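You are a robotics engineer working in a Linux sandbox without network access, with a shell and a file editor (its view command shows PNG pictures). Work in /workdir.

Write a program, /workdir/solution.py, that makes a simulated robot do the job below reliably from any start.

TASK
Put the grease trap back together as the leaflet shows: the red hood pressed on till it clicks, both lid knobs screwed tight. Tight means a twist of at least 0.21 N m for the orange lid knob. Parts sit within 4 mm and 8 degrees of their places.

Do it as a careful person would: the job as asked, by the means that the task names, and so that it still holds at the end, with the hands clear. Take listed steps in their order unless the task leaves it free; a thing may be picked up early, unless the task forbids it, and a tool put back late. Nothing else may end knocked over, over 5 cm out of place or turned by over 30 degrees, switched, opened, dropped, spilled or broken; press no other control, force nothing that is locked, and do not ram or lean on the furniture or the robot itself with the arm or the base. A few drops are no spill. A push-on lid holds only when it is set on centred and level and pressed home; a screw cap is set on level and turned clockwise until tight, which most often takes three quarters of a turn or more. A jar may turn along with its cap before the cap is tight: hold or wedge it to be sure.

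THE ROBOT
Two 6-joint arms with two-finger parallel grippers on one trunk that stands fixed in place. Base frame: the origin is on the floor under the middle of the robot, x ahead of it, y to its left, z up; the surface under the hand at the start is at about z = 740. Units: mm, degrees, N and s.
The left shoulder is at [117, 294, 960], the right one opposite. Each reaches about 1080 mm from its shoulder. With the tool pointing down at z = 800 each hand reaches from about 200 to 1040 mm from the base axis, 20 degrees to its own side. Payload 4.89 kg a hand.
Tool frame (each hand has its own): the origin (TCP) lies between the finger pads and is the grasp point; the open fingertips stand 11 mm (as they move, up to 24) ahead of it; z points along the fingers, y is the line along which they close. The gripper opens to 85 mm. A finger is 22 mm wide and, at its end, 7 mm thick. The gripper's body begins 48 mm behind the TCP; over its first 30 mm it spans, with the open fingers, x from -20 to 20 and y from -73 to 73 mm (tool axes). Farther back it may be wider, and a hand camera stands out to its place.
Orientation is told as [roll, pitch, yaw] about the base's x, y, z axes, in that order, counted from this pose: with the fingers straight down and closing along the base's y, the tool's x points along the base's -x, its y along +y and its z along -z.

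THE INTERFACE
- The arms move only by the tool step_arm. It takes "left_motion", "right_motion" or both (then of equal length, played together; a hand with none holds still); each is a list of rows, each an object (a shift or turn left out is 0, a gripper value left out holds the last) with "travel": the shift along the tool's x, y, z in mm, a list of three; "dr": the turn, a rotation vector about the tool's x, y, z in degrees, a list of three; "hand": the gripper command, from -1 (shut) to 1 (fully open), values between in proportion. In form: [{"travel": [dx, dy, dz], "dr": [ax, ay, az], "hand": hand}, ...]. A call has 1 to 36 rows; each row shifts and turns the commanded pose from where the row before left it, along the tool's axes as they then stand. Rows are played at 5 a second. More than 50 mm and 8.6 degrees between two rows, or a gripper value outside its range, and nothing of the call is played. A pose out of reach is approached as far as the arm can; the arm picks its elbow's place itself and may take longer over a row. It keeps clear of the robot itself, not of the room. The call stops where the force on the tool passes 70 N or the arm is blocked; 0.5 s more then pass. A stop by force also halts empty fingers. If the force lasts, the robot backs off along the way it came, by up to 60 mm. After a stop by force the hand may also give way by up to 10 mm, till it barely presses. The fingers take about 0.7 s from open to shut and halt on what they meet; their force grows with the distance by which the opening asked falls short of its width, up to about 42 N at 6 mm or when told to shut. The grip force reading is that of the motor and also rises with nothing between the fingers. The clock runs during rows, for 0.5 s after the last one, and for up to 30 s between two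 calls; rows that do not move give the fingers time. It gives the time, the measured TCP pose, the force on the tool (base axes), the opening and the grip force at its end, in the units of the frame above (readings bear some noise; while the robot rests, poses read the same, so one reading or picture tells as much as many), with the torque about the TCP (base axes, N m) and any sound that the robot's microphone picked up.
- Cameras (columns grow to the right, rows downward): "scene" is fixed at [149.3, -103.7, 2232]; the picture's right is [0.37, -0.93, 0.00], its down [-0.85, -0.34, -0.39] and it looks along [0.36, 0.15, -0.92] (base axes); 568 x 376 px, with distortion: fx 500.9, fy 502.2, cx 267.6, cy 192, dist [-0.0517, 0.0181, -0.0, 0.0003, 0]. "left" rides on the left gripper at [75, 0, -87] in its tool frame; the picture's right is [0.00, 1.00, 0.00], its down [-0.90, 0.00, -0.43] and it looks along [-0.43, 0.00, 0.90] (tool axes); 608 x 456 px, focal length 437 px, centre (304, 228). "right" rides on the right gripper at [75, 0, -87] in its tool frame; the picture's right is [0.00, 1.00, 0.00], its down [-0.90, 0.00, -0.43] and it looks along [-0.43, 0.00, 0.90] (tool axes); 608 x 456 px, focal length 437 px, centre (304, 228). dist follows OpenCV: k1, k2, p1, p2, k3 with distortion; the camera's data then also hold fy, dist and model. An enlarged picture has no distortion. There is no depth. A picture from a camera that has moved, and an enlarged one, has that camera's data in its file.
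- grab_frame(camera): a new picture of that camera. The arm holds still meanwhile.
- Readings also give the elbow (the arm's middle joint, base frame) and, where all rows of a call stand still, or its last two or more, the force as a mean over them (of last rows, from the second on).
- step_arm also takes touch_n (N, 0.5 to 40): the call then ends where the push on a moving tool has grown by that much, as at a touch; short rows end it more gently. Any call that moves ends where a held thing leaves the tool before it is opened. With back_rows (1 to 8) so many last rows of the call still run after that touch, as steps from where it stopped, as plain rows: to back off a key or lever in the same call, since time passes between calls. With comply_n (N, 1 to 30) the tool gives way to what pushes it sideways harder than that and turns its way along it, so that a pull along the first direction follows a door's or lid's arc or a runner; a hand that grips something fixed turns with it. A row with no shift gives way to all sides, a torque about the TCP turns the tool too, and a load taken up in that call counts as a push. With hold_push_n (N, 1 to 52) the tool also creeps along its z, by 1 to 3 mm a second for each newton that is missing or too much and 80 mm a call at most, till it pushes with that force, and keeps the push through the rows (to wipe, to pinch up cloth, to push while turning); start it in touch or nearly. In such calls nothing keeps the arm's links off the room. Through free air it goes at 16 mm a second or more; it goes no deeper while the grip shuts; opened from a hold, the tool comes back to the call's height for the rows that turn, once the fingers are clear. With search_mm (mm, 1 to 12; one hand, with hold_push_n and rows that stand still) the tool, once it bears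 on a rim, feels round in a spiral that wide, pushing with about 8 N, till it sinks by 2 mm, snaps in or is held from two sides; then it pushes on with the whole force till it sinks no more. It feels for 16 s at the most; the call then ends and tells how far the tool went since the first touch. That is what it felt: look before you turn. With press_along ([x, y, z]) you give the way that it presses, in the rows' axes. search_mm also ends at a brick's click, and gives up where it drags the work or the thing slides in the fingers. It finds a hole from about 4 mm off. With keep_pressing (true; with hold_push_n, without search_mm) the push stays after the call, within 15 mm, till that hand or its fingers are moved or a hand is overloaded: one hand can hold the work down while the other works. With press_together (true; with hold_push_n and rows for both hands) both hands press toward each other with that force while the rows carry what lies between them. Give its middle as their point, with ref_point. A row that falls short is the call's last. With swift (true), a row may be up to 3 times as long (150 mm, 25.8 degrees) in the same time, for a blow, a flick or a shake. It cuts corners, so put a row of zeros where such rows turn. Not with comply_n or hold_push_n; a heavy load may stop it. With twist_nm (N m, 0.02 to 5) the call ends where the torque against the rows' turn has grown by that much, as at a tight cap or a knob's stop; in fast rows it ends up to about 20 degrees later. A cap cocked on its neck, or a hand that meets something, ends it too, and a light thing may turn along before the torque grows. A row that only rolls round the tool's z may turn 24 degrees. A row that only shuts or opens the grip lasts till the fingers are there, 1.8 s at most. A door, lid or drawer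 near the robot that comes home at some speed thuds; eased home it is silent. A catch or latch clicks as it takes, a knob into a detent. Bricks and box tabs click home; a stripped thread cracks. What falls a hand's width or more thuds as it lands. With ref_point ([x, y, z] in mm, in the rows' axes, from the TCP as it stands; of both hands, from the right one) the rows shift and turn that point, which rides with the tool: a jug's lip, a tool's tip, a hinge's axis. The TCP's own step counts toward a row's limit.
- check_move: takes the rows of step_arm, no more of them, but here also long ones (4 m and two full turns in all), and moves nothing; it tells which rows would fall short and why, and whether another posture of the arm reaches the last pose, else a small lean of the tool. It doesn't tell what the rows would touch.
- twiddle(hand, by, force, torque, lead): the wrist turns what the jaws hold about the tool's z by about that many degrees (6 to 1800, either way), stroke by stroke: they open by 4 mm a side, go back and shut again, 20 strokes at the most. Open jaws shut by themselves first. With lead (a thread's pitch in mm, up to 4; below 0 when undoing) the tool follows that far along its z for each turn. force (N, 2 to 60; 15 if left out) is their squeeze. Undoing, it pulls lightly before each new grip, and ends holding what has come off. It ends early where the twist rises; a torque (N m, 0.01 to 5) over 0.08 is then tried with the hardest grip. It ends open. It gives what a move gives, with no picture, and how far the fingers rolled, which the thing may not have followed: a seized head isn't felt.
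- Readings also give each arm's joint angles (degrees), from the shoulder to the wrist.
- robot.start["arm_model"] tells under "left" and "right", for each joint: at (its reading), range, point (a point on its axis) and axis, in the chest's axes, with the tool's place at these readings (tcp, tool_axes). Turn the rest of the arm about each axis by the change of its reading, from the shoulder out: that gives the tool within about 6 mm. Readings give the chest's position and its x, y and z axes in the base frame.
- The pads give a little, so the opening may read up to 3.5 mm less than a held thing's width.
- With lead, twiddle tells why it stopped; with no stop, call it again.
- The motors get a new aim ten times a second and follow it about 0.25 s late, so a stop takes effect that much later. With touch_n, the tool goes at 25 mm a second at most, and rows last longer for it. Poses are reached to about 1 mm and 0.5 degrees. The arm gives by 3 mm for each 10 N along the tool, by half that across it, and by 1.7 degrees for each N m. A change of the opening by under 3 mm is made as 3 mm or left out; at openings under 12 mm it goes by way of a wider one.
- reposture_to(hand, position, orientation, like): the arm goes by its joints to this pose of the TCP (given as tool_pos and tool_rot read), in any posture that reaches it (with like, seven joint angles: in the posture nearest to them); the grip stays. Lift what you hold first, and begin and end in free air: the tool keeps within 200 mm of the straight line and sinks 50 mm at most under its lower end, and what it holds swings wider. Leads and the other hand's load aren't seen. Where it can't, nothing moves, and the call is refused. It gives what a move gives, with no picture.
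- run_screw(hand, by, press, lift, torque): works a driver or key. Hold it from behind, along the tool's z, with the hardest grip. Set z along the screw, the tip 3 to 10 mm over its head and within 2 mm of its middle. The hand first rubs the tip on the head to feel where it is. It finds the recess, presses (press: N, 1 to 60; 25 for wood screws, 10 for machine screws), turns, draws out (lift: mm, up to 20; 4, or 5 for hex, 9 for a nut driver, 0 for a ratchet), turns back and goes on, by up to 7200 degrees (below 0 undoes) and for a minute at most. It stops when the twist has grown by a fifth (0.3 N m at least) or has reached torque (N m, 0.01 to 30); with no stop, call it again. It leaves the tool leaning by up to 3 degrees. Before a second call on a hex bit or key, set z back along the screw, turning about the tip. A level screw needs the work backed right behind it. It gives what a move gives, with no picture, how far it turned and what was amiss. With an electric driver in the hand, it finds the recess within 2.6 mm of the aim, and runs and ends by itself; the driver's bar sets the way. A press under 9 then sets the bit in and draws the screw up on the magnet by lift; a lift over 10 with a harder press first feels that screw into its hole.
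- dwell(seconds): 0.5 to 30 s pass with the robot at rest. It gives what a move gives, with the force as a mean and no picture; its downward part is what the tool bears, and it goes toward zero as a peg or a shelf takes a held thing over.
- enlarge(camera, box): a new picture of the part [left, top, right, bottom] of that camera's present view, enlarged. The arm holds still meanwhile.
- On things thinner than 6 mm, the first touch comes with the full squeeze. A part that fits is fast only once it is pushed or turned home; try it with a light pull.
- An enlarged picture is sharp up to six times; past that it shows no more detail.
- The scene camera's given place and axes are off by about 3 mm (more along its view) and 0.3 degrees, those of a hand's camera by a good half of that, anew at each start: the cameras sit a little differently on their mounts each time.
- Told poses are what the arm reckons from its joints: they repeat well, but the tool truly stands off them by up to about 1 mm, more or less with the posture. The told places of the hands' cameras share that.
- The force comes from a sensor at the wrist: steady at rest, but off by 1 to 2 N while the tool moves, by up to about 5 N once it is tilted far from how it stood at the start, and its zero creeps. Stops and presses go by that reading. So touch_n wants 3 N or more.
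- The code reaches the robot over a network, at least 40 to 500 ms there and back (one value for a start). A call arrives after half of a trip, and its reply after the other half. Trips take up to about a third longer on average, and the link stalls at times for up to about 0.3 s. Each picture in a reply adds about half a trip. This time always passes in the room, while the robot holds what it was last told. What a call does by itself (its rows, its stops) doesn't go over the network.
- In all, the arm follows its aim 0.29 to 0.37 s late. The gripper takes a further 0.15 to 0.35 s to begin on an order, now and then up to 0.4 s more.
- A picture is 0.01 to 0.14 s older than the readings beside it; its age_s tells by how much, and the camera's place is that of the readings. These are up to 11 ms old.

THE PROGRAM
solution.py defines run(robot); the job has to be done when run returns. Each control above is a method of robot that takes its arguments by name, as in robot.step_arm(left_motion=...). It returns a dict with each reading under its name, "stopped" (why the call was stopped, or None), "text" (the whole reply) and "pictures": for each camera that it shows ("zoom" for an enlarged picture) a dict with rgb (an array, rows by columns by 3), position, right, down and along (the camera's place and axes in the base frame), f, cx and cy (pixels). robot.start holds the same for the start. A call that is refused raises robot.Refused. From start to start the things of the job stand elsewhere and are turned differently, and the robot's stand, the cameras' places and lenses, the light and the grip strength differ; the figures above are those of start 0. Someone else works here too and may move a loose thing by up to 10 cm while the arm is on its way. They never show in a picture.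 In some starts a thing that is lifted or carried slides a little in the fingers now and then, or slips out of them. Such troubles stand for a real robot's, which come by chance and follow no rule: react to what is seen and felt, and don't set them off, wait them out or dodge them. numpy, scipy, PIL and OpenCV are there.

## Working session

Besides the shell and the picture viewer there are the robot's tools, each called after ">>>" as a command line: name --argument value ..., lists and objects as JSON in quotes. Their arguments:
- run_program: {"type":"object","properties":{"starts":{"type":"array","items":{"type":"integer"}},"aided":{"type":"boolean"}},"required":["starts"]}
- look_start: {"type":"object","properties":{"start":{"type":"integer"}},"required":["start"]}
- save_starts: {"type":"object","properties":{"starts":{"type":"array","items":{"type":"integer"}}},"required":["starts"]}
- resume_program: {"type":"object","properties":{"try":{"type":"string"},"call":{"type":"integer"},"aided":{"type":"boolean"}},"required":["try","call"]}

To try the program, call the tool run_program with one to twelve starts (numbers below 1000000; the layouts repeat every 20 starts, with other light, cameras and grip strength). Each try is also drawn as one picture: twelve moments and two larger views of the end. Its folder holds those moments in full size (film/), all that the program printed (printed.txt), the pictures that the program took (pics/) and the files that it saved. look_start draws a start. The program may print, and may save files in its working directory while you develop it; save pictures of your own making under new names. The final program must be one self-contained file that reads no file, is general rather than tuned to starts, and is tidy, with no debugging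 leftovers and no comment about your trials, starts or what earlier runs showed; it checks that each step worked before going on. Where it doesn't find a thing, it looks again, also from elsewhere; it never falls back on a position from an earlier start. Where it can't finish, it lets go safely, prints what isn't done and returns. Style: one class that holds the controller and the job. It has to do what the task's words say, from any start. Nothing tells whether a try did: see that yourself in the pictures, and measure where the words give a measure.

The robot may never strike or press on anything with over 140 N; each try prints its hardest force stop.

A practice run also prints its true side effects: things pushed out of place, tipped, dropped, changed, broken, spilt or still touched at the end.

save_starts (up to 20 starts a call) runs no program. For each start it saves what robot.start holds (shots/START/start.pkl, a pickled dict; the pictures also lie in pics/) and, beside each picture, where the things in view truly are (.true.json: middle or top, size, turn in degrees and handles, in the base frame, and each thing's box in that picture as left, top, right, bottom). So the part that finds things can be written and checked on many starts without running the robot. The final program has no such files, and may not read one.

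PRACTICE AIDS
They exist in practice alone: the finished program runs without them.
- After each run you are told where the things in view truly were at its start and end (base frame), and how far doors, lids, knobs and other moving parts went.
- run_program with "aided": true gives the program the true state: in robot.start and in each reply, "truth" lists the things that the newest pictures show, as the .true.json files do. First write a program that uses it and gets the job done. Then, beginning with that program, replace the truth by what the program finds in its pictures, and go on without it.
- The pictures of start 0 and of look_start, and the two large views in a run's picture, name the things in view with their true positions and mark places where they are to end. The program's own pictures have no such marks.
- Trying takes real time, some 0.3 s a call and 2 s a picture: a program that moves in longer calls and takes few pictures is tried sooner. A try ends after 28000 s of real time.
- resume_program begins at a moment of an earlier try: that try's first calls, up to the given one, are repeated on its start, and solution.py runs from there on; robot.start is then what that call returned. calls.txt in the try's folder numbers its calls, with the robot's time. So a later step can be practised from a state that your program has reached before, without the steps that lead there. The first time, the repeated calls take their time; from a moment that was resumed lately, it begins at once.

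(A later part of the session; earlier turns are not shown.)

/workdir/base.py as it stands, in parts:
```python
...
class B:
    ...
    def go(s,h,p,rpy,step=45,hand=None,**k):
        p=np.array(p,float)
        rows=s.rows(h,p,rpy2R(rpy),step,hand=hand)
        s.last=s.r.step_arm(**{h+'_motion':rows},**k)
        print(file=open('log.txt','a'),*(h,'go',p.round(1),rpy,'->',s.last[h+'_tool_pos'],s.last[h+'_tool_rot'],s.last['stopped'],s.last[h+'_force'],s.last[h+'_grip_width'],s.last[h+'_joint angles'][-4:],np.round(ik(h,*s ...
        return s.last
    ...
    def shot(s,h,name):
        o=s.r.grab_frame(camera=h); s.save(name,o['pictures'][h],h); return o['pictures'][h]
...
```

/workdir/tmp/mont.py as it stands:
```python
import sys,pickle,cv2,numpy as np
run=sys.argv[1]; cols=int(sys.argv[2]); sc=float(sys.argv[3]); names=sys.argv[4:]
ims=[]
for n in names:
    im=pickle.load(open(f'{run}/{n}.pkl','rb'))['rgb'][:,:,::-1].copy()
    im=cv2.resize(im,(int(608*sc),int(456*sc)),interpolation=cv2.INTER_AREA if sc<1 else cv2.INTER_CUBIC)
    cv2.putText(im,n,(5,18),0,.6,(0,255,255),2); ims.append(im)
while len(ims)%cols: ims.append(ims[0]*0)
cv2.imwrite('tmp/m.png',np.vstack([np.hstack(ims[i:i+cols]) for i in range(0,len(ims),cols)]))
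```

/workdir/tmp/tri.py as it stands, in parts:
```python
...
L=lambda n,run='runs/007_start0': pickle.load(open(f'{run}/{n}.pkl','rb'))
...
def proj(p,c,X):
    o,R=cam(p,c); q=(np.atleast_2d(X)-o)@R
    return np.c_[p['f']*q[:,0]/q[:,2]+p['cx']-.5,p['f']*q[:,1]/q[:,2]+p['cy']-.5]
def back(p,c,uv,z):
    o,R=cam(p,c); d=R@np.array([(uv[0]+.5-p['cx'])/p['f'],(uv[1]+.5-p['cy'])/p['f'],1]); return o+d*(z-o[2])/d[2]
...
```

View /workdir/tmp/m.png

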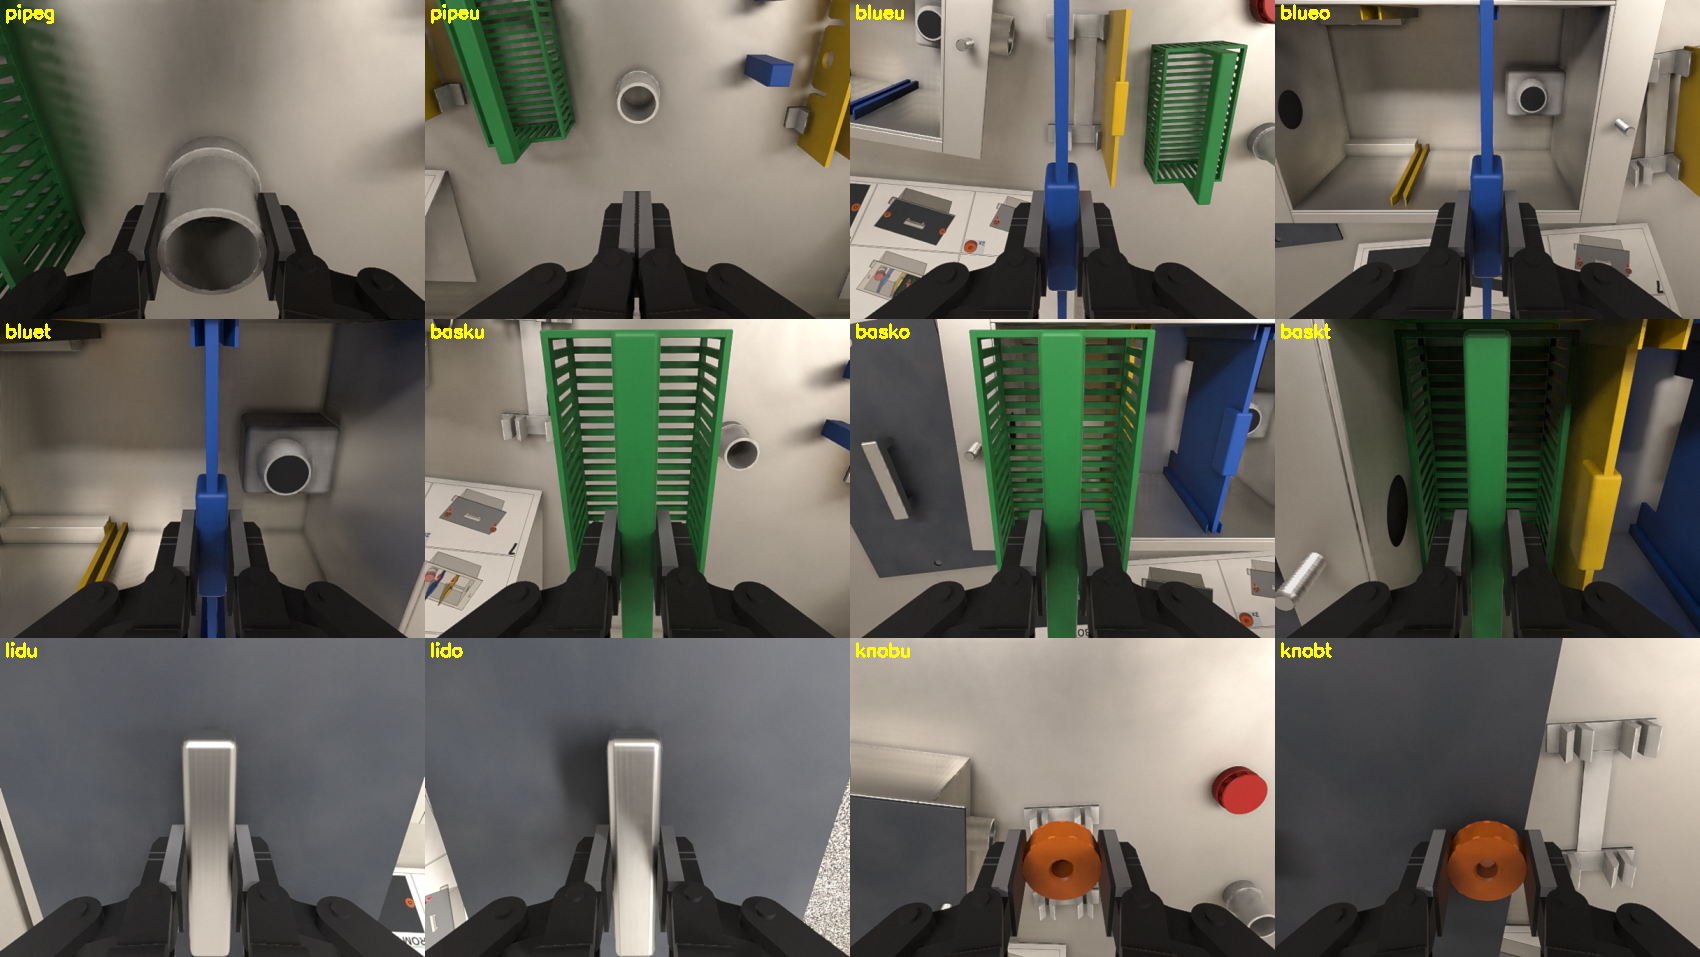

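```bash
cd /workdir; tail -7 runs/009_start0/calls.txt; cat base.py > solution.py; cat >> solution.py <<'EOF'
def run(robot):
    b=B(robot)
    def P(t,h,o=None):
        o=o or b.last; b.last=o
        extra=[l for l in o['text'].split('\n') if not l.startswith(('left_','right_','time','chest'))]
        print(t,o['time_s'],o[h+'_tool_pos'],o[h+'_tool_rot'],o[h+'_force'],o[h+'_wrist_torque'],o[h+'_grip_width'],extra, [k for k in o if not k.startswith(('left_','right_','time','chest'))])
    P('s','left')
    for i in range(2):
        P('tw','left',robot.twiddle(hand='left',by=1800,force=30,torque=.3,lead=1.25))
    b.shot('left','k')
    G=lambda w: w/42.5-1
    b.go('left',[659,213,1000],[0,0,0])
    b.go('left',[500,100,1000],[0,0,0],hand=-1)
    b.go('left',[510,100,870],[0,0,0])
    b.go('left',[550,95,870],[0,0,0],step=3,touch_n=25); P('push','left')
    b.go('left',[500,100,870],[0,0,0])
    b.go('left',[500,100,1050],[0,0,0])
    b.shot('left','k2')
EOF
```

```text
130 199.0 s grab_frame
131 201.2 s step_arm
132 201.4 s grab_frame
133 203.2 s step_arm
134 204.9 s step_arm
135 206.1 s step_arm
136 206.3 s grab_frame
```

>>> resume_program --try "runs/009_start0" --call 131 --aided true

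```text
start 0: the program ran to its end; ended at 334 s after 10 calls; force stops 0; side effects: none; picture: runs/010_start0/film.png
truly, at the start (base frame, mm): steel grease trap middle [641.0, 68.0, 817.0], turned 83.0 degrees; yellow weir plate middle [709.0, 337.0, 800.0], turned -87.0 degrees; blue baffle middle [712.0, 287.0, 809.0], turned -87.0 degrees; green strainer basket middle [733.0, 433.0, 792.0], turned 96.0 degrees; white standpipe middle [768.0, 555.0, 769.0], turned 116.0 degrees; grey trap lid middle [684.0, -225.0, 759.0], turned 1.0 degrees; red pipe hood middle [580.0, 427.0, 753.0], turned 165.0 degrees; orange lid knob middle [544.0, 308.0, 748.0], turned -120.0 degrees; orange lid knob middle [755.0, -416.0, 748.0], turned -174.0 degrees; blue stacking post middle [670.0, 680.0, 775.0], turned -90.0 degrees; red clip middle [600.0, 675.0, 752.0], turned -90.0 degrees; blue stacking post middle [740.0, 680.0, 775.0], turned -90.0 degrees; yellow divider middle [665.0, 746.0, 776.0], turned 0.0 degrees; baffle stand middle [710.0, 312.0, 756.0], turned -87.0 degrees; yellow divider middle [665.0, 782.0, 776.0], turned 0.0 degrees; yellow divider middle [665.0, 818.0, 776.0], turned 0.0 degrees
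truly, at the end (base frame, mm): steel grease trap middle [652.0, 66.0, 817.0], turned 83.0 degrees; white standpipe middle [768.0, 555.0, 769.0], turned 125.0 degrees; grey trap lid middle [652.0, 67.0, 894.0], turned 83.0 degrees; orange lid knob middle [670.0, 212.0, 887.0], turned -135.0 degrees; orange lid knob middle [755.0, -416.0, 748.0], turned -174.0 degrees; baffle stand middle [710.0, 312.0, 756.0], turned -87.0 degrees
s 201.2 [658.6, 213.5, 908.9] [0.1, -0.1, -0.2] [-0.5, -0.1, 1.3] [0.05, -0.07, 0.02] 31.9 ["left joints allow a turn about the tool's z of: [180.0, -160.0]", "stopped in row 7 (left hand): the force on the tool changed by as much as was asked; the commanded pose now lies on the row's line, as far along as the tool got"] ['stopped', 'text', "left joints allow a turn about the tool's z of", 'stopped in row 7 (left hand)', 'truth', 'pictures', 'arm_model']
tw 271.1 [659.0, 213.8, 906.1] [0.9, 0.1, -159.9] [-0.4, 0.3, 0.6] [-0.01, -0.06, -0.01] 47.6 ['fingers rolled: 1060.0', 'strokes: 7'] ['stopped', 'text', 'fingers rolled', 'strokes', 'truth', 'pictures']
tw 321.1 [659.2, 213.6, 904.5] [-0.6, -0.4, -29.3] [-0.2, 0.4, 0.1] [-0.03, -0.02, -0.02] 47.6 ['fingers rolled: 385.0', 'strokes: 5', 'stopped: the twist at the wrist rose to the torque asked for'] ['stopped', 'text', 'fingers rolled', 'strokes', 'truth', 'pictures']
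push 330.1 [548.0, 94.6, 869.9] [-0.2, 0.2, 0.0] [-8.6, 1.5, 2.6] [-0.1, -0.02, -0.06] 0.0 ["left joints allow a turn about the tool's z of: [190.0, -150.0]"] ['stopped', 'text', "left joints allow a turn about the tool's z of", 'truth', 'pictures']
```

```bash
cd /workdir
cat > tmp/meas.py <<'EOF'
import sys; sys.path.insert(0,'tmp')
from tri import *
c=np.load('tmp/c.npy')
def yawM(a): a=np.radians(a); return np.array([[np.cos(a),-np.sin(a),0],[np.sin(a),np.cos(a),0],[0,0,1]])
def circle(r,z,x=0,y=0,n=60):
    a=np.linspace(0,2*np.pi,n,endpoint=False); return np.c_[x+r*np.cos(a),y+r*np.sin(a),0*a+z],np.c_[-np.sin(a),np.cos(a),0*a]
def seg(a,b,n=14):
    a,b=np.array(a,float),np.array(b,float); t=np.linspace(.08,.92,n)[:,None]; return a+t*(b-a),np.tile((b-a)/np.linalg.norm(b-a),(n,1))
def rect(hx,hy,z,x=0,n=14):
    c=[(x-hx,-hy,z),(x+hx,-hy,z),(x+hx,hy,z),(x-hx,hy,z)]; return [seg(c[i],c[(i+1)%4],n) for i in range(4)]
def match(p,cc,P,T,rng):
    uv=proj(p,cc,P); t=proj(p,cc,P+T*.1)-uv; t/=np.linalg.norm(t,axis=1)[:,None]+1e-9; n=np.c_[-t[:,1],t[:,0]]
    s=np.arange(-rng-1,rng+1.01,.5); im=cv2.GaussianBlur(p['rgb'].astype(np.float32),(0,0),.8); prof=0
    for k in(-2,0,2):
        g=(uv[:,None]+s[None,:,None]*n[:,None]+k*t[:,None]).astype(np.float32); prof=prof+cv2.remap(im,g[...,0],g[...,1],cv2.INTER_LINEAR,borderMode=cv2.BORDER_REPLICATE)/3
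    g=np.linalg.norm(prof[:,2:]-prof[:,:-2],axis=2); s=s[1:-1]
    pk=(g[:,1:-1]>=g[:,2:])&(g[:,1:-1]>g[:,:-2]); sc=pk*g[:,1:-1]*np.exp(-.5*(s[1:-1]/rng*1.5)**2); i=sc.argmax(1)+1; k=np.arange(len(i))
    a,b,d=g[k,i-1],g[k,i],g[k,i+1]; off=s[i]+.25*(a-d)/np.minimum(a-2*b+d,-1e-6)
    ok=(sc.max(1)>2.5)&(uv[:,0]>4)&(uv[:,0]<604)&(uv[:,1]>4)&(uv[:,1]<452)
    return uv+np.clip(off,-rng,rng)[:,None]*n,n,ok
def fit(views,model,par,pose,rngs=(14,9,6,4,3,2),freecam=False,cc=c,fixed=(),tag=''):
    names=[k for k in par if k not in fixed]; x0=np.r_[pose,cc,[par[k] for k in names]].astype(float); x=x0.copy()
    def pts(x,p):
        d=dict(par); d.update(zip(names,x[10:])); M=yawM(x[3]); eye=M.T@(p['position']-x[:3])
        E=model(type('D',(),d),eye); return np.vstack([e[0] for e in E])@M.T+x[:3],np.vstack([e[1] for e in E])@M.T
    for r in rngs:
        ms=[match(p,x[4:10],*pts(x,p),r*max(1,p['f']/437/2.5)) for p in views]
        def f(y):
            o=[(y-x0)*np.r_[.01,.01,3,.01,([.3]*6 if freecam else [100]*6),[.05]*len(names)]]
            for p,(q,n,ok) in zip(views,ms): o.append((((proj(p,y[4:10],pts(y,p)[0])-q)*n).sum(1))[ok]/max(1,p['f']/437/2))
            return np.concatenate(o)
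        s=least_squares(f,x,loss='cauchy',f_scale=max(.4,r/6),max_nfev=15); x=s.x
    print(tag,'pose',x[:4].round(2),'cam',x[4:10].round(2),{k:round(float(v),2) for k,v in zip(names,x[10:])},'med',np.median(np.abs(s.fun)).round(2))
    ims=[]
    for p in views:
        im=p['rgb'][:,:,::-1].copy()
        for u in proj(p,x[4:10],pts(x,p)[0]): cv2.circle(im,tuple((u*16).astype(int)),16,(255,255,0),-1,cv2.LINE_AA,4)
        ims.append(im)
    return x,ims
def near(r,z,eye,span=75):
    a=np.arctan2(eye[1],eye[0])+np.radians(np.linspace(-span,span,25)); return np.c_[r*np.cos(a),r*np.sin(a),0*a+z],np.c_[-np.sin(a),np.cos(a),0*a]
def sides(r,z0,z1,eye):
    a=np.arctan2(eye[1],eye[0]); b=np.arccos(min(1,r/np.hypot(*eye[:2]))); return [seg((r*np.cos(a+s*b),r*np.sin(a+s*b),z0),(r*np.cos(a+s*b),r*np.sin(a+s*b),z1),8) for s in(-1,1)]
if __name__=='__main__':
    V=lambda *n:[L(k,'runs/006_start0') for k in n]; out=[]
    x,i=fit(V('h1z','h2z'),lambda d,e:[circle(d.rt,d.zt),near(d.rs,d.z0,e),near(d.rs,d.zs,e)],dict(rt=24,zt=25,rs=25,z0=0,zs=14),[580,427,740,0],fixed=['z0'],tag='hood'); out+=i
    x,i=fit(V('k0z','k1z'),lambda d,e:[circle(d.rt,d.zt),circle(d.rb,d.zt)]+([near(d.rt,d.z0,e,60)] if e[0]<-50 else []),dict(rt=15.8,zt=17,rb=5.3,z0=4),[544,308,740,0],tag='knob'); out+=i[1:]
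    x,i=fit(V('s1z','s2z'),lambda d,e:[circle(d.ro,d.zt),circle(d.ri,d.zt),near(d.rs,d.z0,e),near(d.rs,d.zs,e)]+sides(d.ro,25,55,e),dict(ro=20,ri=17,zt=58,rs=23.5,z0=0,zs=16),[768,555,740,0],fixed=['z0'],tag='pipe'); out+=i[:1]
    x,i=fit(V('b0z','b1z','b2z'),lambda d,e:rect(d.hx,d.hw,d.zt)+rect(d.bx,d.by,d.zr),dict(hx=77,hw=7,zt=103.5,bx=77,by=40,zr=58),[733,433,740,6],tag='basket'); out+=i
    pl=lambda d,e:rect(d.tx,d.ty,d.zt,n=8)+[seg((s*27,t*d.th,d.zp),(s*d.hx,t*d.th,d.zp),8) for s in(-1,1) for t in(-1,1)]+[seg((s*d.hx,np.sign(e[1])*d.th,d.zp),(s*d.hx,np.sign(e[1])*d.th,d.zp-60)) for s in(-1,1)]
    x,i=fit(V('p0z','p1z','p2z'),pl,dict(tx=25,ty=6,zt=108.5,hx=80,th=2,zp=106),[709,337,746,3],tag='yellow'); out+=i[:1]
    x,i=fit(V('p0z','p1z','p2z'),pl,dict(tx=25,ty=6,zt=126.5,hx=80,th=2,zp=124),[712,287,746,3],tag='blue'); out+=i[1:2]
    cv2.imwrite('tmp/m.png',cv2.resize(np.vstack([np.hstack(out[i:i+3]) for i in(0,3,6)]),None,fx=.85,fy=.85,interpolation=cv2.INTER_AREA))
EOF
python3 tmp/meas.py
```

```text
hood pose [ 5.8045e+02  4.2674e+02  7.4057e+02 -9.0000e-02] cam [ 0.4  -1.58  0.15 -0.84 -1.91 -1.88] {'rt': 23.83, 'zt': 24.27, 'rs': 24.79, 'zs': 12.89} med 0.12
knob pose [ 5.4497e+02  3.0711e+02  7.4000e+02 -9.0000e-02] cam [ 0.4  -1.58  0.15 -0.84 -1.91 -1.88] {'rt': 15.56, 'zt': 15.98, 'rb': 4.42, 'z0': 5.03} med 0.32
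pipe pose [768.82 554.1  739.97   1.82] cam [ 0.4  -1.58  0.15 -0.84 -1.91 -1.88] {'ro': 19.89, 'ri': 16.86, 'zt': 57.31, 'rs': 23.22, 'zs': 14.91} med 0.21
basket pose [733.69 432.25 740.     6.5 ] cam [ 0.1  -1.58  0.15 -0.84 -1.91 -1.88] {'hx': 76.49, 'hw': 6.85, 'zt': 102.25, 'bx': 76.92, 'by': 40.05, 'zr': 54.85} med 0.14
yellow pose [709.48 335.56 746.     3.03] cam [ 0.4  -1.58  0.15 -0.84 -1.91 -1.88] {'tx': 24.6, 'ty': 5.67, 'zt': 107.31, 'hx': 79.31, 'th': 1.92, 'zp': 107.05} med 0.13
blue pose [712.18 285.8  746.     3.04] cam [ 0.4  -1.58  0.15 -0.84 -1.91 -1.88] {'tx': 24.49, 'ty': 5.58, 'zt': 125.49, 'hx': 79.25, 'th': 1.92, 'zp': 125.02} med 0.12
```

View /workdir/tmp/m.png

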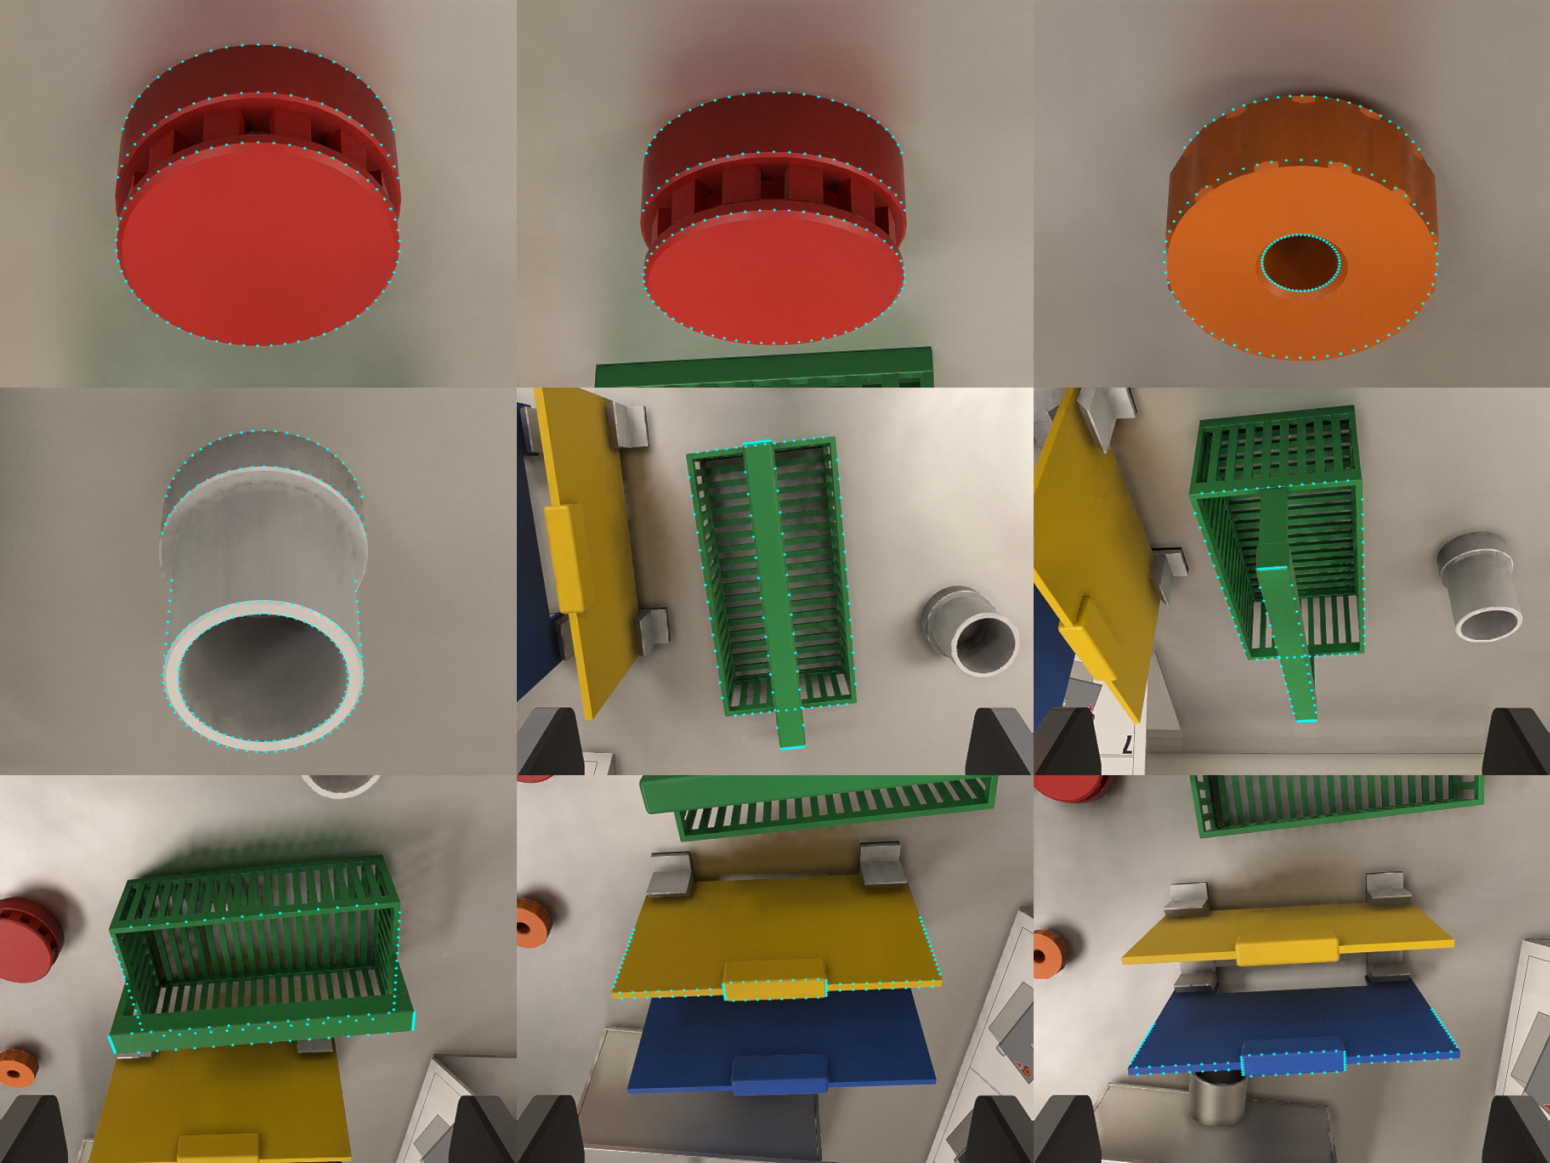

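```bash
cd /workdir; cat > tmp/meas2.py <<'EOF'
import sys; sys.path.insert(0,'tmp')
from meas import *
np.set_printoptions(suppress=True)
def trap(d,e):
    E=rect(d.ix,d.iy,d.zr,n=25)+rect(d.ox,d.oy,d.zr,n=25)+[circle(d.rd,d.zd,d.xd,n=40)]
    for x in(d.xy,d.xb):
        for s in(-1,1):
            for t in(-1,1):
                E.append(seg((x+t*d.gw,s*d.gy,d.zg),(x+t*d.gw,s*d.gy,d.zg-50),8))
                E.append(seg((x+t*d.gw,s*d.gy,d.zg),(x+t*d.gw,s*(d.gy+6),d.zg),4))
    return E
V=[L(k) for k in 'T0 T1 T2 T3 sp0z sp1z sp2z gb0z gy0z gy1z gb1z gb2z'.split()]
x,i=fit(V,trap,dict(ix=127,iy=81,ox=162,oy=95,zr=135,rd=12.3,zd=61.3,xd=89,xy=-35,xb=45,gw=6.8,gy=72.5,zg=128.6),[641.5,68,740,83],rngs=(6,4,3,2,2),freecam=True,tag='trap')
cc=x[4:10]; M=yawM(x[3])
def B(n,uv,z,run='runs/007_start0'): print(n,uv,(M.T@(back(L(n,run),cc,uv,z+740)-x[:3])).round(1))
B('st0z',(305.5,328),155)
V=[L(k,'runs/006_start0') for k in 'l0 l1 l3 l4 l5 l0z l1z l5z'.split()]
lid=lambda d,e: rect(d.ox,d.oy,4,n=30)+rect(d.hx,d.hy,d.zh)+[circle(d.r,4,s*d.xh,n=20) for s in(-1,1)]
x,j=fit(V,lid,dict(ox=162,oy=95,hx=48,hy=9,zh=37,r=6,xh=146),[684,-225,740,1],freecam=True,cc=np.zeros(6),tag='lid')
cv2.imwrite('tmp/m.png',np.vstack([np.hstack([i[0],i[4],i[7]]),np.hstack([j[0],j[1],j[3]])]))
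EOF
python3 tmp/meas2.py; python3 -c "
import pickle,numpy as np
for i in range(0,20,3):
    s=pickle.load(open(f'shots/{i}/start.pkl','rb'))
    for h in('left','right'):
        p=s['pictures'][h]; print(i,h,p['f'],p['cx'],p['cy'],p.get('dist'),(p['position']-s[h+'_tool_pos']).round(1),p['along'])
"
```

```text
trap pose [641.41  66.9  740.    82.85] cam [ 0.41 -2.07 -0.86 -2.54 -1.84 -1.71] {'ix': 126.2, 'iy': 81.17, 'ox': 161.95, 'oy': 94.64, 'zr': 134.02, 'rd': 12.3, 'zd': 61.77, 'xd': 89.81, 'xy': -33.88, 'xb': 45.98, 'gw': 6.87, 'gy': 72.08, 'zg': 128.4} med 0.24
st0z (305.5, 328) [147.1   0.6 155. ]
lid pose [ 684.46 -225.82  737.76    1.12] cam [ 1.62  0.28  1.38 -0.09  0.69 -0.25] {'ox': 162.62, 'oy': 95.32, 'hx': 49.24, 'hy': 8.44, 'zh': 37.64, 'r': 4.58, 'xh': 146.91} med 0.17
0 left 436.9 304.0 228.0 None [-74.4  -0.4  86.7] [ 0.4306 -0.0014 -0.9026]
0 right 436.9 304.0 228.0 None [-74.8   0.   87.2] [ 4.305e-01 -8.000e-04 -9.026e-01]
3 left 436.9 304.0 228.0 None [-74.8  -0.8  86.4] [ 4.312e-01 -3.000e-04 -9.023e-01]
3 right 436.9 304.0 228.0 None [-75.1  -0.5  87.4] [ 0.432  -0.     -0.9019]
6 left 436.9 304.0 228.0 None [-75.5   1.   86.1] [ 4.296e-01  7.000e-04 -9.030e-01]
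6 right 436.9 304.0 228.0 None [-75.1   0.2  87.4] [ 4.300e-01  5.000e-04 -9.028e-01]
9 left 436.9 304.0 228.0 None [-75.6   0.5  86.6] [ 4.304e-01  4.000e-04 -9.026e-01]
9 right 436.9 304.0 228.0 None [-75.4   0.4  87.4] [ 4.299e-01  1.000e-04 -9.029e-01]
12 left 436.9 304.0 228.0 None [-75.7   0.9  86.3] [ 4.303e-01 -4.000e-04 -9.027e-01]
12 right 436.9 304.0 228.0 None [-75.2   0.3  87.7] [ 4.293e-01  1.000e-04 -9.032e-01]
15 left 436.9 304.0 228.0 None [-74.8   0.8  86.3] [ 4.302e-01 -3.000e-04 -9.027e-01]
15 right 436.9 304.0 228.0 None [-75.3   0.4  87.1] [ 0.4319 -0.0016 -0.9019]
18 left 436.9 304.0 228.0 None [-75.8   0.7  86. ] [ 0.4317  0.0013 -0.902 ]
18 right 436.9 304.0 228.0 None [-75.1   0.1  87.3] [ 0.4298  0.0019 -0.903 ]
```

View /workdir/tmp/m.png

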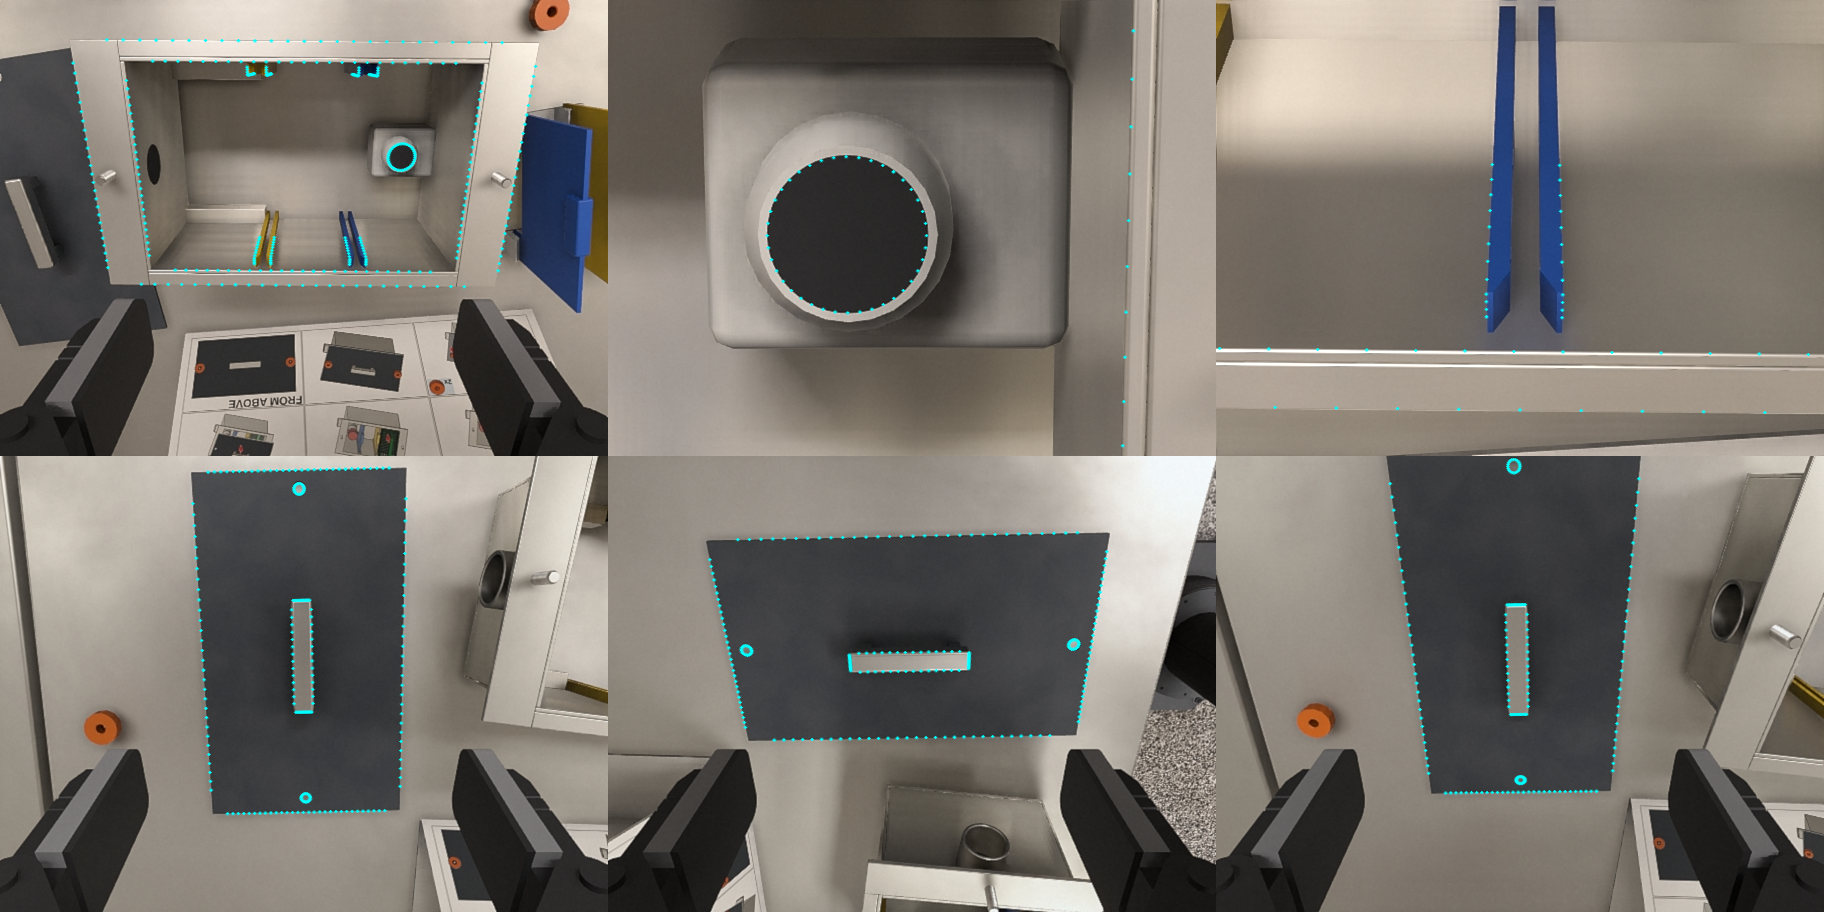

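```bash
cd /workdir; python3 -c "
import pickle,numpy as np
from scipy.spatial.transform import Rotation as Rot
np.set_printoptions(suppress=True)
for run,ns in(('006','h0 h1 k0 s0 s1 b0 b2 p0 p4 l0 l1 l4 l5'),('007','T0 T1 T2 T3')):
  for n in ns.split():
    p=pickle.load(open(f'runs/{run}_start0/{n}.pkl','rb')); t,R=p['tool']
    C=R.T@np.array([p['right'],p['down'],p['along']]).T
    print(n,(R.T@(p['position']-t)).round(2),Rot.from_matrix(C).as_euler('xyz',degrees=True).round(2))
"
```

```text
h0 [ 74.35  -0.41 -87.03] [-25.5   -0.08  90.02]
h1 [ 74.62  -0.25 -86.2 ] [-25.53  -0.08  89.98]
k0 [ 74.33  -0.49 -86.77] [-25.51   0.    90.08]
s0 [ 74.41  -0.05 -86.7 ] [-25.51   0.    90.09]
s1 [ 74.57  -0.48 -86.44] [-25.45  -0.06  89.97]
b0 [ 74.39  -0.3  -86.49] [-25.54  -0.07  90.08]
b2 [ 74.96   0.63 -86.62] [-25.56   0.02  89.98]
p0 [ 74.89   0.8  -86.6 ] [-25.5   -0.01  90.02]
p4 [ 74.93  -0.7  -86.67] [-25.44  -0.03  90.07]
l0 [ 74.95  -0.29 -87.39] [-25.5   -0.03  90.02]
l1 [ 75.1  -0.2 -87.3] [-25.4   -0.04  90.02]
l4 [ 74.8   -0.12 -87.6 ] [-25.48  -0.06  90.04]
l5 [ 75.15   0.22 -87.33] [-25.57  -0.02  89.99]
T0 [ 74.37  -0.27 -86.68] [-25.49   0.    90.03]
T1 [ 75.06   0.39 -86.47] [-25.55   0.06  89.98]
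T2 [ 75.34  -0.64 -86.6 ] [-25.4   -0.01  90.05]
T3 [ 75.98   0.12 -86.73] [-25.44   0.09  90.05]
```

```bash
cd /workdir
cat > tmp/col.py <<'EOF'
import sys; sys.path.insert(0,'tmp')
from tri import *
import json,collections
S=collections.defaultdict(list); Z=np.zeros(6)
for i in range(20):
    s=pickle.load(open(f'shots/{i}/start.pkl','rb')); allt={}
    for h in('left','right','scene'):
        for t in json.load(open(f'shots/{i}/pics/000_{h}.true.json'))['things']: allt[(t['name'],*t['centre'])]=t
    mine=[t for t in allt.values() if any(k in t['name'] for k in ['standpipe','hood','lid knob','strainer'])]
    oth=[t for t in allt.values() if any(k in t['name'] for k in ['post','clip'])]
    dm=min([(np.hypot(a['centre'][0]-b['centre'][0],a['centre'][1]-b['centre'][1]).round(),a['name'],b['name']) for a in mine for b in oth] or [0])
    print(i,dm,[(t['centre'],t['size'],t['yaw'],t['tilt']) for t in allt.values() if 'leaflet' in t['name']][:1])
    for h in('left','right'):
        p=s['pictures'][h]; hsv=cv2.cvtColor(cv2.blur(p['rgb'],(3,3)).astype(np.float32)/255,cv2.COLOR_RGB2HSV); med=np.median(hsv[:280].reshape(-1,3),0); S['all'].append([*med,1])
        for t in json.load(open(f'shots/{i}/pics/000_{h}.true.json'))['things']:
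            X=np.array([*t['centre'][:2],t['foot_top_z'][1]]); n=t['name']
            if 'knob' in n: X[0]+=10
            elif 'lid' in n: X+=[0,55,-34]
            elif not any(k in n for k in['hood','weir','blue baffle','strainer']): continue
            u,v=proj(p,Z,X)[0].round().astype(int)
            if 5<u<603 and 5<v<280: q=hsv[v,u]; S[n].append([(q[0]+60)%360-60,q[1],q[2],q[2]/np.percentile(hsv[:280,:,2],75)])
for k,v in S.items(): print(k,len(v),np.percentile(v,[0,10,50,90,100],axis=0).T.round(2).tolist())
EOF
python3 tmp/col.py
```

```text
0 (np.float64(128.0), 'white standpipe', 'blue stacking post') []
1 0 []
2 0 []
3 (np.float64(195.0), 'red pipe hood', 'blue stacking post') []
4 (np.float64(259.0), 'green strainer basket', 'blue stacking post') [([868.0, 65.0, 873.0], [420.0, 193.0, 265.0], -93.0, 0)]
5 0 []
6 0 []
7 (np.float64(196.0), 'white standpipe', 'blue stacking post') []
8 (np.float64(155.0), 'red pipe hood', 'blue stacking post') []
9 (np.float64(166.0), 'orange lid knob', 'red clip') []
10 0 []
11 (np.float64(167.0), 'green strainer basket', 'blue stacking post') []
12 0 [([908.0, -50.0, 873.0], [420.0, 193.0, 265.0], -96.0, 0)]
13 (np.float64(177.0), 'green strainer basket', 'blue stacking post') []
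14 0 [([926.0, 137.0, 873.0], [420.0, 193.0, 265.0], -78.0, 0)]
15 0 []
16 0 []
17 (np.float64(168.0), 'green strainer basket', 'blue stacking post') []
18 0 []
19 0 []
all 40 [[25.0, 28.92, 37.5, 51.97, 100.0], [0.04, 0.08, 0.14, 0.2, 0.27], [0.31, 0.45, 0.58, 0.67, 0.72], [1.0, 1.0, 1.0, 1.0, 1.0]]
red pipe hood 11 [[2.67, 2.88, 3.33, 3.69, 3.75], [0.66, 0.74, 0.78, 0.8, 0.81], [0.55, 0.63, 0.67, 0.71, 0.74], [0.89, 0.94, 0.98, 1.07, 1.09]]
orange lid knob 20 [[20.77, 21.46, 22.81, 23.95, 24.26], [0.64, 0.76, 0.83, 0.84, 0.86], [0.6, 0.63, 0.75, 0.86, 0.93], [0.98, 1.04, 1.12, 1.24, 1.28]]
grey trap lid 14 [[-30.0, 27.0, 165.0, 218.8, 220.0], [0.02, 0.03, 0.06, 0.12, 0.12], [0.13, 0.2, 0.25, 0.3, 0.3], [0.34, 0.34, 0.37, 0.42, 0.46]]
yellow weir plate 7 [[43.57, 44.89, 46.54, 49.34, 52.16], [0.82, 0.83, 0.86, 0.88, 0.88], [0.64, 0.69, 0.76, 0.86, 0.89], [1.14, 1.16, 1.2, 1.27, 1.31]]
blue baffle 7 [[217.97, 218.36, 219.1, 220.77, 221.05], [0.66, 0.69, 0.72, 0.74, 0.75], [0.47, 0.5, 0.56, 0.63, 0.69], [0.82, 0.83, 0.87, 0.95, 0.96]]
green strainer basket 8 [[122.03, 124.81, 129.79, 133.53, 133.97], [0.52, 0.53, 0.58, 0.6, 0.61], [0.43, 0.45, 0.48, 0.54, 0.54], [0.6, 0.63, 0.74, 0.8, 0.8]]
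```

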